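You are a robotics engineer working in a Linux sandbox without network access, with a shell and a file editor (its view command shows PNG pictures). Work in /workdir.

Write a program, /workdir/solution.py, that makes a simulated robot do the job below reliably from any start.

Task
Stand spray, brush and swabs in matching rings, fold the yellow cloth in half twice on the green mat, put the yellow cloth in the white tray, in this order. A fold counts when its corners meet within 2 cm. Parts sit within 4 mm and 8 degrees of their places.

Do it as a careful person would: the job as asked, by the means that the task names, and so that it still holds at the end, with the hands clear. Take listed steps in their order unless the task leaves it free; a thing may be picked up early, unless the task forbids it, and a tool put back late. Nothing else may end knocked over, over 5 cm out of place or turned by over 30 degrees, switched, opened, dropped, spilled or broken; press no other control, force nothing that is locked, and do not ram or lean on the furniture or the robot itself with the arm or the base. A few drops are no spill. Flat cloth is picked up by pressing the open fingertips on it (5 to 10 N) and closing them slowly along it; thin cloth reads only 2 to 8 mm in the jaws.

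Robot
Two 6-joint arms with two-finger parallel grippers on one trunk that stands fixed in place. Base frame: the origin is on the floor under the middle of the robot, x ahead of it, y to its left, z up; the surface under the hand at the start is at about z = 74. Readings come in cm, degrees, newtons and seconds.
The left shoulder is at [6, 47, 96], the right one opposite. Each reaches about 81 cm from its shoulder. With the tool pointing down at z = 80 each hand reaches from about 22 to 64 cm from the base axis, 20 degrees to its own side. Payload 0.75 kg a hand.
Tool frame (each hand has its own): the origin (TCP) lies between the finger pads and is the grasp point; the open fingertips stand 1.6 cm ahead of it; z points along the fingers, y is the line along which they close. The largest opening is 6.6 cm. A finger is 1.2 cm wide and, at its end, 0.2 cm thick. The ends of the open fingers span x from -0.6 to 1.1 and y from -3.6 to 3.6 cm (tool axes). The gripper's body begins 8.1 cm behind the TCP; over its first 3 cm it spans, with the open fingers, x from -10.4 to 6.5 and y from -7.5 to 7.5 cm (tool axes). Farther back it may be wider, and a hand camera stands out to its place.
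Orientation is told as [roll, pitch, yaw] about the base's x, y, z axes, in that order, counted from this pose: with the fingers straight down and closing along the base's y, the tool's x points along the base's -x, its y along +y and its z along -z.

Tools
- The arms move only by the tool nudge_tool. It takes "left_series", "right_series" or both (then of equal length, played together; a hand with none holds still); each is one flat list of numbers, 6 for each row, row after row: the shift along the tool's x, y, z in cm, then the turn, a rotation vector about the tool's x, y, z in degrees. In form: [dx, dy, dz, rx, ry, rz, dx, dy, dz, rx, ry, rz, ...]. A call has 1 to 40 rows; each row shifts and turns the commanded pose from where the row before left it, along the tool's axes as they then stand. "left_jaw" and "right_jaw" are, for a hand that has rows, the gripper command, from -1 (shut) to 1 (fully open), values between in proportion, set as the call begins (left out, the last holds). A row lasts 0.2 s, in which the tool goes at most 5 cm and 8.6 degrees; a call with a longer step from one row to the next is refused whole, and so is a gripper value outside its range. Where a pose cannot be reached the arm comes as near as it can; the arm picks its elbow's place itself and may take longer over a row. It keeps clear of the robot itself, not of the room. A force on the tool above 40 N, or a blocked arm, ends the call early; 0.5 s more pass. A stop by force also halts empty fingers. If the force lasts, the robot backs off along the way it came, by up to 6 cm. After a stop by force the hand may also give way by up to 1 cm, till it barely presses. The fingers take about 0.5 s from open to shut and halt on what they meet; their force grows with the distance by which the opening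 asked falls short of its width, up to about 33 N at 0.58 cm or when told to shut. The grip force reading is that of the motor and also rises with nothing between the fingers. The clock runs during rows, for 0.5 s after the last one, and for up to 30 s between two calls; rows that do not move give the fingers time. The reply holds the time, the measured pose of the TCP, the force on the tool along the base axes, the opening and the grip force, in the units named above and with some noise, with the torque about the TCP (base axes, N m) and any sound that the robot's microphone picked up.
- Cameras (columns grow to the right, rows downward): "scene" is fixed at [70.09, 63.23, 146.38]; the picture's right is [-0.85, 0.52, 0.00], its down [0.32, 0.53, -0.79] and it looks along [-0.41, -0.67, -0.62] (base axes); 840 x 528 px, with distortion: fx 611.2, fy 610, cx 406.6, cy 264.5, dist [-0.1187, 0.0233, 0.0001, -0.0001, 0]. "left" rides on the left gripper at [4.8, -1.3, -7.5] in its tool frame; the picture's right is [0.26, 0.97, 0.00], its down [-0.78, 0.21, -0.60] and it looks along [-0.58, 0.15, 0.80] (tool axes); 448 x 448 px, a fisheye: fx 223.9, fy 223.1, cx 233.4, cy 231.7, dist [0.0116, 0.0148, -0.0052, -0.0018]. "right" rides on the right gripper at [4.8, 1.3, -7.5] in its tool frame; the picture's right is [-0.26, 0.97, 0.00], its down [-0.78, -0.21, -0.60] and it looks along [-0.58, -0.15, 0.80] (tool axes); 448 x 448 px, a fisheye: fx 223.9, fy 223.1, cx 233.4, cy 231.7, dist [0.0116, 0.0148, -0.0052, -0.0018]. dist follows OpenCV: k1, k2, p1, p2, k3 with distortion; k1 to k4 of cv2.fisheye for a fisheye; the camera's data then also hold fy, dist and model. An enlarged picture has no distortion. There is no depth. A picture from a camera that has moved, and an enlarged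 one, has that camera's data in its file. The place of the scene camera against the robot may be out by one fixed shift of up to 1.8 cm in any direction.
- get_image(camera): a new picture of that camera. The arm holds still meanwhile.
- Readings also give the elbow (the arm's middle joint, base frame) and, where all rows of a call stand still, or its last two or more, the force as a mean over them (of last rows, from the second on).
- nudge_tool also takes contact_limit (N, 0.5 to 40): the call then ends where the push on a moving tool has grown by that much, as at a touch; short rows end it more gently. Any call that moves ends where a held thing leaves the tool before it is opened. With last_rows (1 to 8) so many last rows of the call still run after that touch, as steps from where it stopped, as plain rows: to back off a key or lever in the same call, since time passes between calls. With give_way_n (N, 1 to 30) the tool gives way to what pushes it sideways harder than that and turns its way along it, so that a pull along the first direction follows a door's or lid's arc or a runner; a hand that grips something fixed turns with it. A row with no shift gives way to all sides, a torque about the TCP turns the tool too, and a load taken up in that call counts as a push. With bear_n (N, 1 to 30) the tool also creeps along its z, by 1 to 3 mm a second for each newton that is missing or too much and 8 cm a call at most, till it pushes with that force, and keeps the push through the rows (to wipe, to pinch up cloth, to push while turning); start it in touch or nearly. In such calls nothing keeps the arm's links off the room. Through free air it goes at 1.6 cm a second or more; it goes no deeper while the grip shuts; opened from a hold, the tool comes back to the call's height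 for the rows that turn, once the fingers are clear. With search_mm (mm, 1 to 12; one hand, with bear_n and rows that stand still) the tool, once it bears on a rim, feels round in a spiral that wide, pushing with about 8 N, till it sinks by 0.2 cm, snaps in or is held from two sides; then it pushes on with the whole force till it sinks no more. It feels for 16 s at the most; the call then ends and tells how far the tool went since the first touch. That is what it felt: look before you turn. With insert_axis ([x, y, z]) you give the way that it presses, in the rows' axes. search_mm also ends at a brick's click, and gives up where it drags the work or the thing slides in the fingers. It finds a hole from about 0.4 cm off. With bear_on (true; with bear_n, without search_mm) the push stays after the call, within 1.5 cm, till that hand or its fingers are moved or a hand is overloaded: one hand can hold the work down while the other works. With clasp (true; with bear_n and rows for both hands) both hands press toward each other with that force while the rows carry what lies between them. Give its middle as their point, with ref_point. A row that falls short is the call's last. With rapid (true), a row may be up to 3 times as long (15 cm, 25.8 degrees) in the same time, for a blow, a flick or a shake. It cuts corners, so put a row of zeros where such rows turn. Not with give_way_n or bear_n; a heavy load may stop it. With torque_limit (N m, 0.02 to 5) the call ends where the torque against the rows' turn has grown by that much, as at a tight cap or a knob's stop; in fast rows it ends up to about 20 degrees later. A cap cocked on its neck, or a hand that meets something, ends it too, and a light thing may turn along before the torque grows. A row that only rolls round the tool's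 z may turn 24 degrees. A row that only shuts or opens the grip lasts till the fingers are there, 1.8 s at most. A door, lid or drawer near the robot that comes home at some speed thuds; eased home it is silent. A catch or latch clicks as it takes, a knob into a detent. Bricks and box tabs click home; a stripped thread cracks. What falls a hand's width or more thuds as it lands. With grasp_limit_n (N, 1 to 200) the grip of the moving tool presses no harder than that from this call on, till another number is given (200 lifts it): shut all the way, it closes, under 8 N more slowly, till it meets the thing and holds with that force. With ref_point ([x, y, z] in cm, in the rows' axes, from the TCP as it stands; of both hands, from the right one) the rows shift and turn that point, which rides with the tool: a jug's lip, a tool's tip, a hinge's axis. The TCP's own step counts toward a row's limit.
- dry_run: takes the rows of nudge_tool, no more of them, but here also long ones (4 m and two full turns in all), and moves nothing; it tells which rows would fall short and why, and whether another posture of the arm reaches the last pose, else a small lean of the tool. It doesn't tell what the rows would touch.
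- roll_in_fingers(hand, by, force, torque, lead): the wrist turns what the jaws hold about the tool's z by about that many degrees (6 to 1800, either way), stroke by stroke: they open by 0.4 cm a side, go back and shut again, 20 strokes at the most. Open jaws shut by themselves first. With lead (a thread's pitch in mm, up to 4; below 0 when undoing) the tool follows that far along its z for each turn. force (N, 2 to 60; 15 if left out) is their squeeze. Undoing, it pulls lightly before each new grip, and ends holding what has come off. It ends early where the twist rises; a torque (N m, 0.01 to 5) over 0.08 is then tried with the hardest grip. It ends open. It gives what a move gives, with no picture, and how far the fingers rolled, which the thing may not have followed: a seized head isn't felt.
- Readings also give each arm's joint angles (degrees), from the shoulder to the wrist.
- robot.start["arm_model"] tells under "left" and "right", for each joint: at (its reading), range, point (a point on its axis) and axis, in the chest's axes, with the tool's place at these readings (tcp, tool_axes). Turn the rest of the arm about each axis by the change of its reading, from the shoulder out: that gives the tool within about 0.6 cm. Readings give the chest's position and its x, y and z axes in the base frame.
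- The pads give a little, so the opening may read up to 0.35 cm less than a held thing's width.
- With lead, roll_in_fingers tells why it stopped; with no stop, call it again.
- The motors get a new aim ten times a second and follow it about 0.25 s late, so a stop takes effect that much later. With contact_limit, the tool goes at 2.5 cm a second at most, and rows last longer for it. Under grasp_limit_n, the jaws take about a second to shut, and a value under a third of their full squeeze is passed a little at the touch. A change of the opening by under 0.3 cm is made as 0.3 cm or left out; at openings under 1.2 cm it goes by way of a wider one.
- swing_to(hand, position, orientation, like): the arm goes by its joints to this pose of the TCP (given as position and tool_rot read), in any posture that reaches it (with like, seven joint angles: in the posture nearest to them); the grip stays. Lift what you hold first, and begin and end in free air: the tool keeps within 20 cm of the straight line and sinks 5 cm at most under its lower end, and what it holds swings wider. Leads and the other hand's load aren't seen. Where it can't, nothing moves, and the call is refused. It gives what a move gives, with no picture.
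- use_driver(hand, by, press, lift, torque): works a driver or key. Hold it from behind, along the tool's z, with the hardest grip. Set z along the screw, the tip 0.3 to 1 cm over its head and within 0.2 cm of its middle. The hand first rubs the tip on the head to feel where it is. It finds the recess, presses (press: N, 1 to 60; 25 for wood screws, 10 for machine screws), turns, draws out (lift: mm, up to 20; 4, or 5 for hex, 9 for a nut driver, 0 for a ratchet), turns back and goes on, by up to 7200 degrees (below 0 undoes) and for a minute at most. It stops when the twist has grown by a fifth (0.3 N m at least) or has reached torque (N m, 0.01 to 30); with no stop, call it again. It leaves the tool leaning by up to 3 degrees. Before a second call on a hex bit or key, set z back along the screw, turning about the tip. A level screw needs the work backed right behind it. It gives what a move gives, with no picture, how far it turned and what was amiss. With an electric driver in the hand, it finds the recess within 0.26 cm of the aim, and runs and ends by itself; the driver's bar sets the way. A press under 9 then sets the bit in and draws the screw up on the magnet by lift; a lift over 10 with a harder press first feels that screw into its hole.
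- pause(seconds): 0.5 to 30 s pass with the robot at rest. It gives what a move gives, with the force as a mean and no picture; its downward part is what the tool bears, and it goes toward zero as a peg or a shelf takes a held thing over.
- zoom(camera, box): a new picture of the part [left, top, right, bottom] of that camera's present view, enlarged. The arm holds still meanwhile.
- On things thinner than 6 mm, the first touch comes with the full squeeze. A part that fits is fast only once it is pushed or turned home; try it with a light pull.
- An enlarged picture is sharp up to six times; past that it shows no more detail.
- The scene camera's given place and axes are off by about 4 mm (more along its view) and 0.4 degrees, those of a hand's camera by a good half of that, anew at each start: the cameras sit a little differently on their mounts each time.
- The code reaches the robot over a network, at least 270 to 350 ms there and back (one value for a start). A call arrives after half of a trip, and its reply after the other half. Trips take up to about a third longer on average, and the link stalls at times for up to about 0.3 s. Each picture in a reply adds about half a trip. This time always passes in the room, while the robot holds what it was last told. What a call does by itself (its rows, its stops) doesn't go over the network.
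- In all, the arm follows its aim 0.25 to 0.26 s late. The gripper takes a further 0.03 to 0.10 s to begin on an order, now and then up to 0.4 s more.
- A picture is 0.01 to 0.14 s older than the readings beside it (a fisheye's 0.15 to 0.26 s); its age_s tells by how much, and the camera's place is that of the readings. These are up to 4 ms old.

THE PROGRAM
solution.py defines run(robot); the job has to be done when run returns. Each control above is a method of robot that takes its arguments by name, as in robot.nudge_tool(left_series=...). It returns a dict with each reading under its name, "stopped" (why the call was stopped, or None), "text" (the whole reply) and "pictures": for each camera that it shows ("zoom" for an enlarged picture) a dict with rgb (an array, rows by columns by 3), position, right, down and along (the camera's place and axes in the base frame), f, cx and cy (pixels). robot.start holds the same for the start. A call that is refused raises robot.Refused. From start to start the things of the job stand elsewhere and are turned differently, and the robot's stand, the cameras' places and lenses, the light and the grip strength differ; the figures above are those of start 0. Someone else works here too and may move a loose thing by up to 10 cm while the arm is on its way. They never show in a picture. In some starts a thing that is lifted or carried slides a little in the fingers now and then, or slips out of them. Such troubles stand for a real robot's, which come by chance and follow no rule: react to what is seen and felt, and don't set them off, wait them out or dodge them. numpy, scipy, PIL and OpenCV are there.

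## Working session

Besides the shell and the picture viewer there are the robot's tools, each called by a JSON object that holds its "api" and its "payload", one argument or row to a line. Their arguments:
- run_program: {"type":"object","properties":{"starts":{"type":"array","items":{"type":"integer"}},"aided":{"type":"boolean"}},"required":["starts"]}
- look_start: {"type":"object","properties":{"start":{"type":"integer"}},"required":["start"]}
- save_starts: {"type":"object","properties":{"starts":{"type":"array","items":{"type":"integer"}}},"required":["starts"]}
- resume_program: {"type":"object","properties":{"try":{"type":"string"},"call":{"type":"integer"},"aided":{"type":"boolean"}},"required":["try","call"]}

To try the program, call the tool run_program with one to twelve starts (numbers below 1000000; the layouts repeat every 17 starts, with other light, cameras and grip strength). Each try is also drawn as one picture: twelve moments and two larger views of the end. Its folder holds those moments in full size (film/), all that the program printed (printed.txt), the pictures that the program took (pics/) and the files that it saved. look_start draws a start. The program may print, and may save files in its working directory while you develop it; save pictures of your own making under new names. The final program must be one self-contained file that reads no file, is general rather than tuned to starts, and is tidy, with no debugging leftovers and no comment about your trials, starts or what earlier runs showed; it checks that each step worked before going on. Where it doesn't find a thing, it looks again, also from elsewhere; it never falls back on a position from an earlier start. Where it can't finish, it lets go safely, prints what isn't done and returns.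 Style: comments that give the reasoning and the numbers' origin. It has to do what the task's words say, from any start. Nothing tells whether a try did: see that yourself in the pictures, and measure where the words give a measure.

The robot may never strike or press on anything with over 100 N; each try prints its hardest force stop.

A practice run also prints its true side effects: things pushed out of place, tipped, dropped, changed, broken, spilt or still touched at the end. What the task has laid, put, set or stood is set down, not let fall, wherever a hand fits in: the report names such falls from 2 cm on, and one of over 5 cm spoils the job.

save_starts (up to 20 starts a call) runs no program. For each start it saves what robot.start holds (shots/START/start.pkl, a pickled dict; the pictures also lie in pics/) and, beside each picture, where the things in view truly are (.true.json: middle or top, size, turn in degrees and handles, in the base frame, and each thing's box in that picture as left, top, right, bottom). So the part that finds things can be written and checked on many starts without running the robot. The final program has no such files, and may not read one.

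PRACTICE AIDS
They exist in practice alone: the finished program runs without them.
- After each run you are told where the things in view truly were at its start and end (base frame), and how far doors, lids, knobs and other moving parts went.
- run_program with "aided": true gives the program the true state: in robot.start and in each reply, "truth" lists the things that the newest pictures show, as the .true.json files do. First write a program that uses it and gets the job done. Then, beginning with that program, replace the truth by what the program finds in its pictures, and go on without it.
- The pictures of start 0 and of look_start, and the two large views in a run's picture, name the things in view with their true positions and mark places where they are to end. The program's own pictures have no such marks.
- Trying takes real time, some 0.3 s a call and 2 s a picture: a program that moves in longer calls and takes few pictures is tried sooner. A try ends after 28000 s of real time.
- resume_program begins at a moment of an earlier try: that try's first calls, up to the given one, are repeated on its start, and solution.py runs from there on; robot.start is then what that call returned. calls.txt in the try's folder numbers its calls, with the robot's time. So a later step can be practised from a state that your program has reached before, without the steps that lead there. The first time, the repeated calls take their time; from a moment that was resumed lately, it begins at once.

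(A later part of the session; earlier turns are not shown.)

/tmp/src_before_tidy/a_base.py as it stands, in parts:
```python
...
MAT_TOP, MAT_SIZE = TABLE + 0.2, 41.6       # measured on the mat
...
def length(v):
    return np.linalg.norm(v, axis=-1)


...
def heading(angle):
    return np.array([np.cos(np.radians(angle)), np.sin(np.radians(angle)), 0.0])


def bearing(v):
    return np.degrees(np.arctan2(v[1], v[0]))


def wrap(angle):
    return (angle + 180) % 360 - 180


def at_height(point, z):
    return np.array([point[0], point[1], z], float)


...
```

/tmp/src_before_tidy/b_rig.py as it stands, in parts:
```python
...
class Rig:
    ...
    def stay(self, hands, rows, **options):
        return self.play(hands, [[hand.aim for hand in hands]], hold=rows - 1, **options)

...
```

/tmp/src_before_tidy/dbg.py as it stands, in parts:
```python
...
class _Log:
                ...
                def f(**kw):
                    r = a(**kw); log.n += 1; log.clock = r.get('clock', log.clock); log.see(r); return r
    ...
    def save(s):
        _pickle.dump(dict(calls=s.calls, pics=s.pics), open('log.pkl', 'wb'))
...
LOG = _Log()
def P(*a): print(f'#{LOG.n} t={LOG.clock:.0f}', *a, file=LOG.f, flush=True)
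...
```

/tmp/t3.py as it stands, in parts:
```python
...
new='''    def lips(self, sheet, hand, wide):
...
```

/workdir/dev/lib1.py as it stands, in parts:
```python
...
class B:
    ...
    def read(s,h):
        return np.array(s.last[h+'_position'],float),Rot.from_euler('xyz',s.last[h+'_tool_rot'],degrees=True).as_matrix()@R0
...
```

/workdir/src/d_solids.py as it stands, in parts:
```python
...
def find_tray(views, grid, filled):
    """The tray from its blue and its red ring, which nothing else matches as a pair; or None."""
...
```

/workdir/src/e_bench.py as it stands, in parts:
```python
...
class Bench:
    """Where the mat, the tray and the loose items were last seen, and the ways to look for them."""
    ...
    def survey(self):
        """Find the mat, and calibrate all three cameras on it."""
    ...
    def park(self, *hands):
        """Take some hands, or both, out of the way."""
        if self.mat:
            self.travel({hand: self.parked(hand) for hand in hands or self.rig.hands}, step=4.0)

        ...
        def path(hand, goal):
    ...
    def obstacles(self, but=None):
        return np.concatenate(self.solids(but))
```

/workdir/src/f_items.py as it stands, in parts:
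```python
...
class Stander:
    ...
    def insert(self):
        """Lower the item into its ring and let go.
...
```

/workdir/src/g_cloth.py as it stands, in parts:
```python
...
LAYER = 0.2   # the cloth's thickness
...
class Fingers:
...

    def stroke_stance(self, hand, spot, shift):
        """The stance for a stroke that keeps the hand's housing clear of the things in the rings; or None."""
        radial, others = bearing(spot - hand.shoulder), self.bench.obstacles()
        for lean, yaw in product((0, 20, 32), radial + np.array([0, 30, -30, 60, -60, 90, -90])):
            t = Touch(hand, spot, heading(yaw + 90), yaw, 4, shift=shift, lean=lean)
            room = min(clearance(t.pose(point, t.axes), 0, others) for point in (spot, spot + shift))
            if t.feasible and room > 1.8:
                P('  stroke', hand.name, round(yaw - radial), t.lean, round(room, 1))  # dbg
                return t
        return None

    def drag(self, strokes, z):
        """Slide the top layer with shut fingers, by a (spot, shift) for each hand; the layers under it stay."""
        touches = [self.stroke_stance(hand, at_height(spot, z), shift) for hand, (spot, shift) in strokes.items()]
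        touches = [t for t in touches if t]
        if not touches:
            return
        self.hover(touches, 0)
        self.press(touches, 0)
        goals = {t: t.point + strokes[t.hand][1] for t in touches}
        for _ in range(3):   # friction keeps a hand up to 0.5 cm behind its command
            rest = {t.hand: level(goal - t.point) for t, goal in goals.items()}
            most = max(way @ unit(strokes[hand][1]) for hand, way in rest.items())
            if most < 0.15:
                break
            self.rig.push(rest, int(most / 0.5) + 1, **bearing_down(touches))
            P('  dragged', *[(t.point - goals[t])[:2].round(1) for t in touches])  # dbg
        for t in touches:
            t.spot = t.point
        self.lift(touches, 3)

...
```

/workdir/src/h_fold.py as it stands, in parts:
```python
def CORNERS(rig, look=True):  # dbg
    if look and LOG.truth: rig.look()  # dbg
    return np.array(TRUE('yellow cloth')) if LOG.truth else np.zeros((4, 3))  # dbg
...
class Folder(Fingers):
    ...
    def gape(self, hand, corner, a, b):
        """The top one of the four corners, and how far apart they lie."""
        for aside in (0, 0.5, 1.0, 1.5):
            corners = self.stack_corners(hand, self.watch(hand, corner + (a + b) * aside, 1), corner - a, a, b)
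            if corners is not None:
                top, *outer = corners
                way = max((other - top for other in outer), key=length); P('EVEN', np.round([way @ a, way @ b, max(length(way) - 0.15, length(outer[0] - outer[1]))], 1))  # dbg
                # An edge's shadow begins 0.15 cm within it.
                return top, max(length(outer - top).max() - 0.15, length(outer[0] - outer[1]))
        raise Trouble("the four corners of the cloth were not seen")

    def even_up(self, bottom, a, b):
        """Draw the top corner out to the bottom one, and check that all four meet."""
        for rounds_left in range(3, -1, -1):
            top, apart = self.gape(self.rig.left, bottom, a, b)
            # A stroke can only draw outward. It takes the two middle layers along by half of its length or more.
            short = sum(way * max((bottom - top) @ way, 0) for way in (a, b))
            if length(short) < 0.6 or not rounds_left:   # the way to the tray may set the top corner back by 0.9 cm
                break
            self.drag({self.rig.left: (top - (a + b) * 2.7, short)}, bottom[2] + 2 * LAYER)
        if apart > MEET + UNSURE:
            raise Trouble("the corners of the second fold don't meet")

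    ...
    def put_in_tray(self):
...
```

View /tmp/z.png

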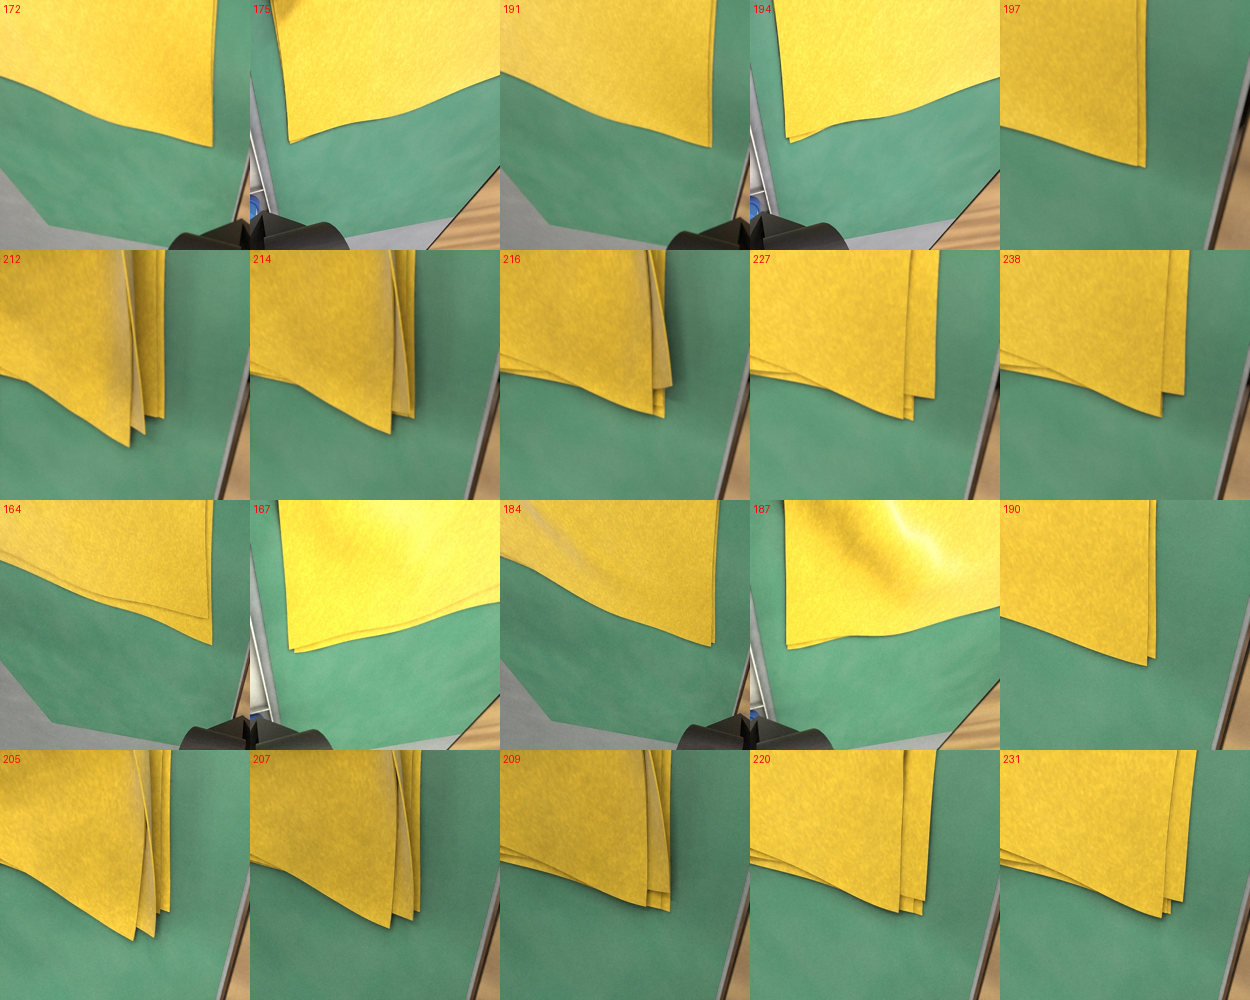

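```bash
cd /workdir; cat src/x_curl.py; cat src/x_even.py; cat src/mk.sh; cat src/c.sh; cat src/z_cloth.py; sed -n 1,94p src/g_cloth.py | grep -n "def outermost" -A22; tail -32 runs/101_start100226/calls.txt | cut -c1-150; cat src/dbg.py | head -70
```

```text
V = dict(bias=np.zeros(2))
def run(robot):
    robot = LOG.wrap(robot)
    bench = Bench(robot); f = Folder(bench); rig = bench.rig
    try:
        bench.survey()
        bench.find_tray()
        f.second_fold()
    except Trouble as trouble:
        P('Trouble', trouble)
    except Exception:
        import traceback; P('Error', traceback.format_exc()[-900:].replace('\n', ' '))
    LOG.save()
V = dict(bias=np.zeros(2), mode=MODE)
def run(robot):
    robot = LOG.wrap(robot)
    bench = Bench(robot); f = Folder(bench); rig = bench.rig
    try:
        bench.survey()
        bench.tray = Tray(bench.mat.middle + [4.6, -33.2, 0.2], 0, [])
        bench.travel({rig.right: bench.parked(rig.right)}, step=4.0)
        a, b = heading(90), heading(0); hand = rig.left
        for k in range(2):
            c = CORNERS(rig); STACK(rig, 'BEFORE', a, False); top, inner = c[1], c[2]
            way = unit(level(inner - top)); z = MAT_TOP + 4 * LAYER
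            if V['mode'] == 'plain':
                f.drag({hand: (top - (a + b) * 2.5, b * 1.2)}, z)
            else:
                W = 4.6
                t = Touch(hand, at_height(inner - a * 2.0 - b * 0.5, z - 0.3), -b, 0, -3)
                f.hover([t], W); f.press([t], W, 6); P('pin', t.point - inner, t.lean); STACK(rig, 'PRESSED', a)
                opening = W
                for step in (W - 0.5, W - 1.0):
                    rig.push({hand: level(t.middle(step) - t.point)}, 3, jaws={hand: step}, grasp_limit_n=200, **bearing_down([t], 6))
                f.lift([t], 3)
        STACK(rig, 'AFTER', a)
        v = f.watch(hand, c[0], 1); LOG.image(rig.enlarge(hand, v, [c[0] - (a + b) * 6], 10).rgb, 'end')
    except Trouble as trouble:
        P('Trouble', trouble)
    except Exception:
        import traceback; P('Error', traceback.format_exc()[-900:].replace('\n', ' '))
    LOG.save()
#!/bin/bash
cd /workdir/src; cat a_base.py dbg.py "$@" > ../solution.py; python3 -m py_compile ../solution.py && date
#!/bin/bash
cd /workdir/src; ./mk.sh b_rig.py c_mat.py d_solids.py e_bench.py f_items.py g_cloth.py h_fold.py z_cloth.py
V = dict(bias=np.zeros(2))
def run(robot):
    robot = LOG.wrap(robot)
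    bench = Bench(robot); f = Folder(bench); rig = bench.rig
    try:
        bench.survey()
        bench.find_tray()
        f.first_fold(); f.second_fold(); f.put_in_tray()
    except Trouble as trouble:
        P('Trouble', trouble)
    except Exception:
        import traceback; P('Error', traceback.format_exc()[-900:].replace('\n', ' '))
    LOG.save()
74:def outermost(view, guess, out, reach):
75-    """The point of the cloth near a guess that lies farthest in a direction; None if its end doesn't show."""
76-    points = table_grid(guess, reach, 0.05) + UP * (guess[2] - TABLE)
77-    side = round(len(points) ** 0.5)
78-    cloth = is_cloth(view, points).reshape(side, side).astype(np.uint8)
79-    cloth = cv2.morphologyEx(cloth, cv2.MORPH_OPEN, np.ones((4, 4)))
80-    if not cloth.any():
81-        return None
82-    # The floor beyond the table's edge is reddish too: only the patch that lies farthest inward is the cloth.
83-    patches = cv2.connectedComponents(cloth)[1].ravel()
84-    points = points[patches == patches[np.argmin(np.where(patches, points @ out, np.inf))]]
85-    point = points[np.argmax(points @ out)]
86-    return point if np.abs(point - guess).max() < reach - 0.15 and view.shows(point + 0.2 * unit(out)) else None
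87-
88-
89-def tips_error(view, pose):
90-    """How far the shut fingertips, dark on the cloth, lie aside from where a hand's camera is told they are."""
91-    aside, ahead = np.arange(-1, 1.01, 0.02), np.arange(1.6, -0.4, -0.02)
92-    light = view.colours(pose[0] + np.stack(np.broadcast_arrays(ahead, aside[:, None], TIP), -1) @ pose[1].T).sum(-1)
93-    free = (light > 0.4 * (light.max() + light.min())).sum(1)
94-    return pose[1][:, 1] * np.clip(aside[free <= free.min() + 5].mean(), -0.5, 0.5)
176 307.4 s nudge_tool
177 308.6 s nudge_tool
178 310.1 s nudge_tool
179 311.4 s nudge_tool
180 316.4 s nudge_tool
181 321.7 s nudge_tool
182 322.0 s zoom
183 324.1 s nudge_tool
184 324.4 s zoom
185 326.8 s nudge_tool
186 327.1 s zoom
187 328.8 s nudge_tool
188 330.4 s nudge_tool
189 331.7 s nudge_tool
190 333.3 s nudge_tool
191 335.3 s nudge_tool
192 337.1 s nudge_tool
193 340.9 s nudge_tool
194 342.8 s nudge_tool
195 343.1 s get_image
196 343.7 s zoom
197 347.5 s nudge_tool
198 347.8 s get_image
199 350.7 s nudge_tool
200 352.9 s nudge_tool
201 354.1 s nudge_tool
202 355.4 s nudge_tool
203 357.0 s nudge_tool
204 360.1 s nudge_tool
205 360.4 s get_image
206 361.1 s zoom
207 364.1 s nudge_tool
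import os as _os, re as _re, pickle as _pickle
from PIL import Image as _Image
np.set_printoptions(precision=2, suppress=True, linewidth=200)
_m = _re.findall(r'start(\d+)', _os.getcwd())
START = int(_m[0]) if _m else -1
VAR = START // 17
class _Log:
    def __init__(s): s.f = open('out.txt', 'w') if _m else None; s.calls = []; s.n = 0; s.pics = []; s.truth = {}; s.clock = 0; s.ims = []
    def wrap(s, robot):
        log = s
        class W:
            def __getattr__(w, k):
                a = getattr(robot, k)
                if k in ('start', 'Refused'): return a
                def f(**kw):
                    r = a(**kw); log.n += 1; log.clock = r.get('clock', log.clock); log.see(r); return r
                return f
        s.see(robot.start); return W()
    def see(s, r):
        for t in r.get('truth') or []: s.truth[t['name'] + ('_top' if 'top' in t else '')] = t
    def call(s, rig, aims, reply, options):
        s.calls.append(dict(n=s.n, opt=dict(options), stopped=reply['stopped'], clock=reply['clock'], **{h.name: dict(aim=h.aim, read=h.read, joints=reply[h.name + '_joint angles'], slack=h.slack, moved=h in aims, gap=h.opening, F=reply[h.name + '_wrist_force']) for h in rig.hands}))
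        extra = [l for l in reply['text'].split('\n') if l and not _re.match('(clock|left_|right_|chest|left joints|right joints|truth)', l)]
        extra = [l for l in extra if "stops so far" not in l]
        if extra or reply["stopped"]: P('   text:', reply['stopped'], extra)
    def picture(s, rig, hand, view):
        s.pics.append(dict(n=s.n, cam=hand.name if hand else 'scene', off=(hand.shift, hand.rotation, hand.read[0]) if hand else rig.scene_error, pose=hand.pose if hand else None, gap=hand.opening if hand else None))
    drawing = False
    def edges(s, view, points, seen, good, first):
        if first: s.e = []
        s.e.append((view, points, seen, good))
    def draw(s, H):
        s.cov = np.linalg.inv(H)
        if not s.drawing: return
        last = s.e[-len(s.e) // 7:]
        for view in {id(e[0]): e[0] for e in last}.values():
            U = np.concatenate([view.project(e[1]) for e in last if e[0] is view]); S = np.concatenate([e[2] for e in last if e[0] is view]); G = np.concatenate([e[3] for e in last if e[0] is view])
            if not S.any(): continue
            a = np.maximum(U[S].min(0) - 15, 0).astype(int); b = np.minimum(U[S].max(0) + 15, view.size).astype(int); z = 300 / max(b - a)
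            m = cv2.resize(view.rgb[a[1]:b[1], a[0]:b[0]], None, fx=z, fy=z, interpolation=cv2.INTER_CUBIC)
            for u, sn, g in zip(U, S, G): cv2.circle(m, tuple(((u - a + .5) * z).astype(int).tolist()), 1, (0, 255, 0) if g else (255, 0, 255) if sn else (255, 255, 0), -1)
            s.k = getattr(s, 'k', 0) + 1; cv2.putText(m, str(s.n), (2, 12), 0, .45, (255, 255, 0)); s.image(m, '%03d' % s.k)
    def keep(s, tag, *views, **extra):
        if _m: _pickle.dump(dict(views=[{k: v for k, v in w.__dict__.items() if k != 'smooth'} for w in views], truth=s.truth.get('yellow cloth'), **extra), open(f'keep_{s.n:03d}_{tag}.pkl', 'wb'))
    def save(s):
        _pickle.dump(dict(calls=s.calls, pics=s.pics), open('log.pkl', 'wb'))
    def image(s, m, tag=''):
        if _m: _Image.fromarray(m).save(f'dbg_{s.n:03d}_{tag}.png')
        else: s.ims.append(m)
LOG = _Log()
def P(*a): print(f'#{LOG.n} t={LOG.clock:.0f}', *a, file=LOG.f, flush=True)
def SHOW(tag, *hands):
    for h in hands:
        p, R = h.pose; P(tag, h.name[0], p, Rotation.from_matrix(R @ FINGERS_DOWN).as_euler('xyz', degrees=True).round(1), 'gap', h.opening, 'lag', h.aim[0] - h.read[0], 'F', LOG.calls[-1][h.name]['F'])
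def TRUE(name):
    t = LOG.truth.get(name); return None if t is None else (t.get('own_corners') or (t.get('centre'), t.get('tilt')))

def SHOWMISS(poses):
    P('  miss', *[x for h, p in poses.items() for x in (h.name[0], p[0] - h.pose[0], turn_vector(p[1] @ h.pose[1].T).round(1))])
NAMES = dict(spray='screen spray', brush='dust brush', swabs='swab tube')
```

```bash
cd /workdir; grep -n "zoom\|get_image" runs/101_start100227/calls.txt | tail -8 | cut -c1-120; cat src/z_main.py
```

```text
174:174 312.6 s zoom
176:176 315.1 s zoom
178:178 317.6 s zoom
187:187 333.6 s get_image
188:188 334.1 s zoom
190:190 338.2 s get_image
197:197 350.9 s get_image
198:198 351.4 s zoom
V = dict(bias=np.zeros(2))  # dbg
# ---------------------------------------------------------------- the job

def run(robot):
    robot = LOG.wrap(robot)  # dbg
    bench = Bench(robot)
    standers, folder = [Stander(bench, item) for item in ITEMS], Folder(bench)
    steps = [(f"stand the {stander.item.name} in the {stander.item.colour} ring", stander.run) for stander in standers]
    steps += [("fold the cloth in half", folder.first_fold), ("fold it in half again", folder.second_fold),
              ("put it in the tray", folder.put_in_tray)]
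    try:
        bench.survey()
        bench.park(bench.left)
        while steps:
            steps[0][1]()
            steps.pop(0)
        # The work on the cloth passes close to the rings.
        knocked = [stander.item.name for stander in standers if not stander.is_home()]
        print(f"Not done: no longer in its ring: {', '.join(knocked)}." if knocked else "The job is done.")
    except Exception as trouble:   # also a refused call, or sums that fail on a bad picture: the hands must let go
        print(f"Stopped: {trouble}. Not done: {'; '.join(name for name, _ in steps) or 'the last check'}.")
        P('Trouble', trouble)  # dbg
        if not isinstance(trouble, Trouble): import traceback; P('Error', traceback.format_exc()[-900:].replace('\n', ' '))  # dbg
    # Whatever is still in the fingers is set down, and the hands are taken clear.
    for clear_up in [stander.put_back for stander in standers] + [folder.put_down, bench.park]:
        try:
            clear_up()
        except Exception as trouble:
            print(f"While clearing up: {trouble}.")
    LOG.save()  # dbg
```

```bash
cd /workdir/src; mkdir -p ../dev/src_101; cp *.py ../dev/src_101/; python3 - <<'E'
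import sys; sys.path.insert(0,'../dev'); from ed import sub
sub('g_cloth.py','''    def stroke_stance(self, hand, spot, shift):
        """The stance for a stroke that keeps the hand's housing clear of the things in the rings; or None."""
        radial, others = bearing(spot - hand.shoulder), self.bench.obstacles()
        for lean, yaw in product((0, 20, 32), radial + np.array([0, 30, -30, 60, -60, 90, -90])):''',
'''    def stroke_stance(self, hand, spot, shift, narrow):
        """The stance for a stroke that keeps the hand's housing clear of the things in the rings; or None.

        On a narrow strip of cloth, the fingers stand with their width along the stroke.
        """
        best, others = bearing(shift if narrow else spot - hand.shoulder), self.bench.obstacles()
        for lean, yaw in product((0, 20, 32), best + np.array([0, 30, -30, 60, -60, 90, -90])):''')
sub('g_cloth.py','round(yaw - radial)','round(yaw - best)')
sub('g_cloth.py','''    def drag(self, strokes, z):
        """Slide the top layer with shut fingers, by a (spot, shift) for each hand; the layers under it stay."""
        touches = [self.stroke_stance(hand, at_height(spot, z), shift) for hand, (spot, shift) in strokes.items()]
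''','''    def drag(self, strokes, z, narrow=False):
        """Slide the top layer with shut fingers, by a (spot, shift) for each hand; the layers under it stay."""
        touches = [self.stroke_stance(hand, at_height(spot, z), shift, narrow)
                   for hand, (spot, shift) in strokes.items()]
''')
sub('h_fold.py','''        """The top one of the four corners, and how far apart they lie."""''','''        """The corners that show, as stack_corners tells them, and how far apart they lie."""''')
sub('h_fold.py','''                return top, max(length(outer - top).max()''','''                return corners, max(length(outer - top).max()''')
sub('h_fold.py','''        """Draw the top corner out to the bottom one, and check that all four meet."""
        for rounds_left in range(3, -1, -1):
            top, apart = self.gape(self.rig.left, bottom, a, b)
            # A stroke can only draw outward. It takes the two middle layers along by half of its length or more.
            short = sum(way * max((bottom - top) @ way, 0) for way in (a, b))
            if length(short) < 0.6 or not rounds_left:   # the way to the tray may set the top corner back by 0.9 cm
                break
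            self.drag({self.rig.left: (top - (a + b) * 2.7, short)}, bottom[2] + 2 * LAYER)
''','''        """Draw the upper corners out to the bottom one, and check that all four meet."""
        hand = self.rig.left
        for rounds_left in range(5, -1, -1):
            (top, leftmost, farthest), apart = self.gape(hand, bottom, a, b)
            # An inner layer that sticks out at the side shows a bare strip, by which it can be drawn on alone.
            strip, lag = (leftmost - top) @ a, (farthest - leftmost) @ b
            inner = (leftmost - bottom) @ a > 0.35 and strip > 1.0 and lag > 0.8
            # A stroke can only draw outward. It takes the two middle layers along by half of its length or more.
            short = sum(way * max((bottom - top) @ way, 0) for way in (a, b))
            P('  strip', np.round([strip, lag, (leftmost - bottom) @ a, apart], 1), inner)  # dbg
            if rounds_left and inner:
                self.drag({hand: (leftmost - a * min(strip / 2, 0.7) - b * 1.8, b * lag)}, bottom[2], narrow=True)
            elif rounds_left and length(short) > 0.6:   # the way to the tray may set the top corner back by 0.9 cm
                self.drag({hand: (top - (a + b) * 2.7, short)}, bottom[2] + 2 * LAYER)
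            else:
                break
''')
open('x_inner.py','w').write('''V = dict(bias=np.zeros(2))
def run(robot):
    robot = LOG.wrap(robot)
    bench = Bench(robot); f = Folder(bench); rig = bench.rig
    try:
        bench.survey()
        bench.find_tray()
        bench.park(rig.right)
        a, b = heading(90), heading(0)
        c = CORNERS(rig)
        f.even_up(at_height(c[0] + b * 0.45, MAT_TOP + 2 * LAYER), a, b)
        f.put_in_tray()
    except Trouble as trouble:
        P('Trouble', trouble)
    except Exception:
        import traceback; P('Error', traceback.format_exc()[-900:].replace('\\n', ' '))
    LOG.save()
''')
E
./mk.sh b_rig.py c_mat.py d_solids.py e_bench.py f_items.py g_cloth.py h_fold.py x_inner.py; grep -n "^LAYER\|^MAT_TOP" *.py
```

```text
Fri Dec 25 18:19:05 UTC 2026
a_base.py:14:MAT_TOP, MAT_SIZE = TABLE + 0.2, 41.6       # measured on the mat
g_cloth.py:3:LAYER = 0.2   # the cloth's thickness
```

{"api": "resume_program", "payload": {
  "try": "101_start100226",
  "call": 194,
  "aided": true
}}

```text
start 100226: the program ran to its end; ended at 430 s after 58 calls; force stops 0; side effects: none; picture: runs/102_start100226/film.png
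truly, at the start (base frame, cm): screen spray middle [59.4, -21.9, 79.6], turned -11.0 degrees; dust brush middle [61.1, -36.8, 78.2], turned 155.0 degrees; swab tube middle [58.9, -27.8, 78.0], turned -26.0 degrees; yellow cloth middle [45.3, 7.2, 74.3], its own corners [[26.5, 21.6, 74.3], [31.0, -10.4, 74.3], [63.0, -6.6, 74.3], [58.5, 25.4, 74.3]], 100% lying open; green mat top [47.3, 8.0, 74.2], turned 90.0 degrees; white tray top [39.1, -25.0, 74.4], turned 90.0 degrees; minus contact middle [35.6, -83.1, 75.5], turned -90.0 degrees; bridge contact middle [42.2, -83.1, 75.5], turned -90.0 degrees; contact rest middle [44.8, -85.5, 74.5], turned -90.0 degrees; lower battery shell middle [44.8, -64.0, 74.6], turned -90.0 degrees; white tray middle [41.8, -25.0, 75.7], turned -90.0 degrees; upper battery shell middle [56.3, -64.0, 74.7], turned -90.0 degrees; battery cell middle [34.8, -43.0, 75.5], turned -90.0 degrees
truly, at the end (base frame, cm): screen spray middle [51.9, -18.7, 80.0], turned 59.0 degrees; dust brush middle [52.0, -25.3, 78.6], turned -170.0 degrees; swab tube middle [51.9, -31.3, 78.4], turned -45.0 degrees; yellow cloth middle [36.8, 16.5, 74.7], its own corners [[43.7, 23.2, 74.3], [47.2, 22.5, 74.3], [46.1, 25.1, 74.3], [43.0, 23.1, 74.4]], 31% lying open; green mat top [47.3, 8.0, 74.2], turned 90.0 degrees; white tray top [39.1, -25.0, 74.4], turned 90.0 degrees; white tray middle [41.8, -25.0, 75.7], turned -90.0 degrees; battery cell middle [34.8, -43.0, 75.5], turned -90.0 degrees; battery cell middle [38.8, -43.0, 75.5], turned 90.0 degrees; battery cell middle [42.8, -43.0, 75.5], turned 90.0 degrees; port board middle [48.8, 58.8, 75.6], turned -90.0 degrees; loudspeaker middle [54.7, 58.8, 75.7], turned -90.0 degrees; cell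 rest middle [44.8, -43.0, 74.5], turned -90.0 degrees; battery cell middle [46.8, -43.0, 75.5], turned -90.0 degrees; battery cell middle [50.8, -43.0, 75.5], turned -90.0 degrees; vibration motor middle [54.7, 62.8, 75.7], turned -90.0 degrees
```

```bash
cd /workdir; d=$(ls -d runs/102*); cat $d/out.txt | cut -c1-170
```

```text
#4 t=345 survey [298, 155] [ 0.62 -0.65  0.44 -3.59 -0.77 -0.42 -0.33  0.52 -0.03] [ 0.71  0.49  0.12 -4.46 -1.04 -0.71 -0.07  0.2  -0.12]
#4 t=345 mat [47.    8.31 74.2 ] 0.0 [-0.8   0.04  0.21] [ 0.8  -0.04 -0.65]
#5 t=345 tray marks 16 11 8 0.23694904777357162
#7 t=350 locate right [-0.12  0.25  0.04] [1.06 0.45 1.78]  86
#8 t=350 tray marks 25 25 75 0.5347681827464879
#8 t=350 tray 15 [ 51.8  -25.17] 0.0 0.66 hand 0.25 [-1.  -0.5] ([41.8, -25.0, 75.7], 0)
#12 t=359 locate left [-0.03  0.1  -0.02] [0.31 0.24 0.18]  142
#14 t=359 TOP a [-0.1  1.6 -0.8] b [-0.8 -1.9  0.1] z [0.  0.2] max 3.1 c0 [43.7 23.2 74.3]
#14 t=359 EVEN [ 2.4 -2.   3. ]
#14 t=359   strip [2.4 1.9 1.9 3. ] True
#14 t=359   stroke left 0 0 8.7
#16 t=364 locate left [ 0.01 -0.12 -0.02] [-0.24 -0.2  -0.05]  153
#18 t=369   touch left 0 [ 0.04 -0.04 -0.11] [0.4, -1.0, 5.6]
#19 t=371   dragged [-0.6 -0. ]
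#20 t=372   dragged [0.1 0. ]
#23 t=376 locate left [-0.02  0.13 -0.01] [0.24 0.19 0.06]  143
#25 t=376 TOP a [-0.2  1.6 -1. ] b [-0.6 -0.1  1.4] z [0.  0.2] max 3.0 c0 [43.7 23.2 74.3]
#25 t=376 EVEN [ 2.6 -1.6  3.1]
#25 t=376   strip [2.6 1.6 1.9 3.1] True
#25 t=376   stroke left 0 0 8.7
#27 t=381 locate left [ 0.01 -0.1  -0.02] [-0.23 -0.14 -0.03]  151
#29 t=386   touch left 0 [ 0.04  0.2  -0.1 ] [1.9, -0.9, 5.4]
#30 t=388   dragged [-0.6 -0. ]
#31 t=389   dragged [ 0. -0.]
#34 t=393 locate left [-0.01  0.11 -0.01] [0.2  0.12 0.04]  143
#36 t=393 TOP a [-0.3  1.5 -1.1] b [-0.6  1.3  2.5] z [0. 0.] max 3.2 c0 [43.7 23.2 74.3]
#36 t=393 EVEN [ 2.6 -1.3  2.7]
#36 t=393   strip [2.6 0.1 1.8 2.7] False
#36 t=393   stroke left 0 0 9.1
#38 t=398 locate left [ 0.01 -0.02 -0.02] [ 0.02 -0.28 -0.13]  174
#40 t=404   touch left 0 [ 0.15 -0.03 -0.25] [0.5, -0.1, 8.6]
#41 t=405   dragged [-0.  -0.7]
#42 t=406   dragged [-0.1 -0. ]
#45 t=411 locate left [-0.05  0.02 -0.05] [-0.05  0.46  0.1 ]  143
#47 t=411 TOP a [-0.1  2.2 -0.4] b [-0.7  1.   2.4] z [0. 0.] max 3.1 c0 [43.7 23.2 74.3]
#47 t=411 EVEN [ 2.5 -1.5  3. ]
#47 t=411   strip [2.5 1.5 2.5 3. ] True
#47 t=411   stroke left 0 0 8.7
#49 t=416 locate left [ 0.01 -0.12 -0.03] [-0.14 -0.11  0.04]  152
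#51 t=421   touch left 0 [-0.12  0.1  -0.  ] [-1.5, 1.0, 7.3]
#52 t=423   dragged [-0.5 -0.1]
#53 t=424   dragged [ 0.  -0.2]
#56 t=428 locate left [0.01 0.13 0.01] [ 0.11 -0.04 -0.02]  143
#58 t=428 TOP a [-0.1  1.9 -0.7] b [-0.7  2.4  3.5] z [0. 0.] max 4.2 c0 [43.7 23.2 74.3]
#58 t=428 EVEN [ 2.6 -1.1  2.7]
#58 t=428   strip [2.6 0.1 2.2 2.7] False
#58 t=428 Trouble the corners of the second fold don't meet
```

```bash
cd /workdir; cp dev/src_101/g_cloth.py dev/src_101/h_fold.py src/; cp /tmp/solution_101.py solution.py; grep -l -i "undo\|unswing\|swing_back" runs/*/solution.py | cut -c6-8 | uniq -c; python3 - <<'E'
import glob,re,numpy as np
rows=[]
for d in sorted(glob.glob('runs/0[89]*/out.txt')):
    n=int(d[5:8])
    if n<84: continue
    L=open(d).read().split('\n')
    sh=[i for i,l in enumerate(L) if 'SHEAR (1.8, 2, 30, 4)' in l]
    if not sh: continue
    i=sh[-1]
    v=[np.array(x.split(),float) for x in re.findall(r'\[([^\]]*)\]',L[i])]
    tops=[l for l in L[i:] if ' TOP a' in l]
    g=[l for l in L[i:] if ' GRIPPED a' in l]; tr=[l for l in L[i:] if ' TRAY a' in l]
    if not tops or len(v)<3: continue
    def st(l):
        w=[np.array(x.split(),float) for x in re.findall(r'\[([^\]]*)\]',l)]
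        return np.array([w[0][1]-w[0][2], w[1][1]-w[1][2]]), float(re.search(r'max ([\d.]+)',l)[1])
    j=[k for k,l in enumerate(L) if k>i and 'EVEN' in l]
    gi=[k for k,l in enumerate(L) if k>i and 'GRIPPED' in l]
    pre=[l for k,l in enumerate(L) if k>i and ' TOP a' in l and (not gi or k<gi[0])]
    f0,_=st(tops[0]); f1,m1=st(pre[-1]); mt=st(tr[-1])[1] if tr else np.nan
    after=v[2]+v[1]-v[0]
    if not np.abs(v[2]).any() and not np.abs(v[1]).any() and m1==0: continue
    rows.append((n,int(d.split('start')[1].split('/')[0]),*v[2],*after,*f0,*f1,m1,mt))
R=np.array(rows); np.set_printoptions(precision=1,suppress=True,linewidth=200)
print(len(R)); 
print('run start | before | after pinch | first look | end | max tray')
for r in R[np.argsort(-R[:,10])][:22]: print(int(r[0]),int(r[1]),r[2:4],r[4:6],r[6:8],r[8:10],r[10:])
ok=R[:,10]<3.5
print(np.corrcoef(R[ok][:,2:10].T).round(2))
print(R[ok][:,2:11].mean(0).round(2),R[ok][:,2:11].std(0).round(2))
np.save('/tmp/R.npy',R)
E
```

```text
      1 059
      1 060
      1 061
64
run start | before | after pinch | first look | end | max tray
93 100203 [ 0.1 -0. ] [0.2 0.1] [-0.8 -0.3] [-1.   0.1] [12.7 15. ]
89 100164 [0.5 0.2] [0.6 0.3] [ 3.5 -1.8] [ 5.  -1.8] [10.1  nan]
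99 100216 [ 0.4 -0.1] [ 0.4 -0.2] [ 4.6 -1.1] [ 4.3 -1.5] [9.9 nan]
95 100216 [ 0.4 -0.1] [ 0.5 -0.1] [-3.8  2.2] [-4.7  1.8] [5.7 5. ]
96 100216 [ 0.4 -0.1] [ 0.5 -0.1] [-4.2  0.7] [-5.3  0.2] [5.7 nan]
89 100162 [ 0.4 -0.2] [ 0.3 -0.1] [-1.7  1.7] [-1.3  1.5] [3.7 nan]
89 100167 [ 0.6 -0.4] [0.2 0. ] [-0.3  1.1] [0.1 0.4] [2.7 2.8]
92 100188 [-1.  -0.4] [-1.1 -0.4] [1.6 0. ] [ 1.5 -0.5] [2.6 2.5]
92 100199 [-1.4 -0.2] [-1.4 -0.2] [1.9 0.1] [ 1.5 -0.7] [2.5 2.2]
92 100192 [ 0.6 -0.2] [ 0.6 -0.1] [-1.4  1.3] [-1.2  0.7] [2.4 nan]
89 100165 [-0.1 -0.3] [ 0.  -0.2] [0.3 1.5] [0.9 1.5] [2.1 2.1]
86 100137 [-0.2 -0.3] [-0.2 -0.1] [ 1.3 -0.3] [ 1.5 -0.6] [1.9 1.8]
95 100215 [ 0.2 -0.2] [ 0.1 -0.2] [-0.2  0.5] [-0.3  0.6] [1.8 1.7]
93 100188 [-0.1 -0.2] [-0.2 -0.2] [ 1.2 -0.2] [ 1.5 -0.6] [1.7 1.5]
93 100199 [-0.1 -0.3] [-0.3 -0.1] [ 1.3 -0.5] [ 1.5 -0.6] [1.6 1.4]
86 100139 [-0.1 -0.4] [-0.3 -0.2] [ 1.5 -0.3] [ 1.4 -0.7] [1.6 1.8]
95 100211 [-0.2 -0.6] [-0.3  0.1] [ 1.2 -0.1] [ 1.5 -0.5] [1.6 1.5]
95 100222 [-0.  -0.9] [ 0.  -0.9] [ 1.2 -0.9] [ 1.1 -1. ] [1.6 1.6]
86 100142 [-0.1 -0.3] [-0.1  0. ] [ 1.1 -0.2] [ 1.  -0.6] [1.5 1.9]
93 100209 [ 0.  -0.2] [-0.1  0.2] [1.6 0.5] [1.4 0.3] [1.5 1.6]
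97 100162 [ 0.4 -0.2] [0.5 0. ] [1.4 0. ] [1.3 0. ] [1.4 nan]
86 100148 [-0.3 -0.5] [-0.4 -0.3] [ 1.1 -0.2] [ 1.2 -0.5] [1.3 1.5]
[[ 1.   0.4  1.   0.4 -0.6  0.2 -0.6  0.3]
 [ 0.4  1.   0.4  0.8 -0.1  0.1 -0.3  0.2]
 [ 1.   0.4  1.   0.4 -0.6  0.2 -0.6  0.4]
 [ 0.4  0.8  0.4  1.  -0.1  0.1 -0.1  0.1]
 [-0.6 -0.1 -0.6 -0.1  1.  -0.7  0.8 -0.7]
 [ 0.2  0.1  0.2  0.1 -0.7  1.  -0.5  0.9]
 [-0.6 -0.3 -0.6 -0.1  0.8 -0.5  1.  -0.5]
 [ 0.3  0.2  0.4  0.1 -0.7  0.9 -0.5  1. ]]
[ 0.  -0.2 -0.  -0.1  0.7  0.1  0.6 -0.1  1.2] [0.3 0.2 0.3 0.2 0.5 0.4 0.5 0.4 0.5]
```

```bash
cd /workdir; diff /tmp/solution_094.py /tmp/solution_101.py; python3 - <<'E'
from PIL import Image, ImageDraw
import glob
im=Image.new('RGB',(1600,1280))
for r,(s,lo,hi) in enumerate((('100226',147,203),('100227',158,197))):
    fs=sorted(glob.glob(f'runs/101_start{s}/pics/*_right.png'))
    fs=[f for f in fs if lo<=int(f.split('/')[-1][:3])<=hi]
    print([f.split('/')[-1][:3] for f in fs])
    for i,f in enumerate(fs[-10:]):
        t=Image.open(f).crop((0,0,448,448)).resize((320,320)); ImageDraw.Draw(t).text((3,3),f.split('/')[-1][:3],fill=(255,0,0))
        im.paste(t,((i%5)*320,(2*r+i//5)*320))
im.save('/tmp/z.png')
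E
```

```text
1763c1763
< ASIDE, SLACK = 0.2, 0.4
---
> ASIDE, SLACK = 0.3, 0.4
1866c1866
<     def lips(self, sheet, hand, wide, mind_spine):
---
>     def lips(self, sheet, hand, wide):
1869c1869
<         Also returns how far that corner lies to the inside of the bottom one, and how far beyond its place.
---
>         Also returns how far that corner lies inside and short of the bottom one, and the fold's excess width.
1883,1884d1882
<         # A top layer that is too long hides the bottom one, but it makes the fold wider by half of its excess.
<         # The nip's ridge takes up some 1.3 cm of that excess, and a width within 0.5 cm of right tells nothing.
1886,1889c1884
<         excess = 2 * ((lip - spine) @ away - HALF_CLOTH - 0.1)   # the crease bulges by 0.1 cm
<         if mind_spine and hand.side < 0 and short < 1.0 and excess < -2.2:   # turned up, it makes the fold look narrow
<             return top, spine, within, 0.1
<         return top, spine, within, SLACK * (hand.side < 0) - short if short > 0.45 else (excess + 1.3) * (excess > 1.0)
---
>         return top, spine, within, short, (lip - spine) @ away - HALF_CLOTH - 0.1   # the crease bulges by 0.1 cm
1892a1888
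>         ease = 0
1895,1897c1891,1892
<             # A spine that two strokes haven't laid flat stays as it is: the corners matter more.
<             ends = [self.lips(sheet, hand, view, rounds_left > 4) for hand, view in zip(self.rig.hands, views)]
<             if None in ends:
---
>             ends = [self.lips(sheet, hand, view) for hand, view in zip(self.rig.hands, views)]
>             if any(end is None for end in ends):
1899,1900c1894,1903
<             tops, spines, within, beyond = zip(*ends)
<             miss = within[0] - within[1] - ASIDE
---
>             tops, spines, within, short, wider = map(np.array, zip(*ends))
>             # A spine that curls over at the right end makes the fold look narrow; the layer then needs more ease.
>             curls = wider[1] < -1.1
>             ease = 0.2 if curls else ease
>             # A top layer that is too long hides the bottom one, but it makes the fold wider by half of its excess.
>             # The nip's ridge takes up some 1.3 cm of that excess, and a width within 0.5 cm of right tells nothing.
>             beyond = np.where(short > 0.45, np.minimum([0, SLACK + ease] - short, 0), (2 * wider + 1.3) * (wider > 0.5))
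>             if curls and short[1] < 0.7:   # taut, the curl keeps the inner layer out of the next pinch: stroke it back
>                 beyond[1] = 0.1
>             miss = within[0] - within[1] - ASIDE - ease
2050c2053
<             if length(short) < 0.8 or not rounds_left:   # the way to the tray may set the top corner back by 0.9 cm
---
>             if length(short) < 0.6 or not rounds_left:   # the way to the tray may set the top corner back by 0.9 cm
2087c2090,2091
<         end = at_height(tray.well + onward * 6.4, TRAY_FLOOR + 1.0)   # half the folded cloth, less what is gripped
---
>         # Half the folded cloth less what is gripped, and 0.4 cm more: a loose corner would ride up the near wall.
>         end = at_height(tray.well + onward * 6.8, TRAY_FLOOR + 1.0)
['149', '155', '159', '168', '174', '177', '187', '193', '199']
['160', '166', '170', '180', '186', '193']
```

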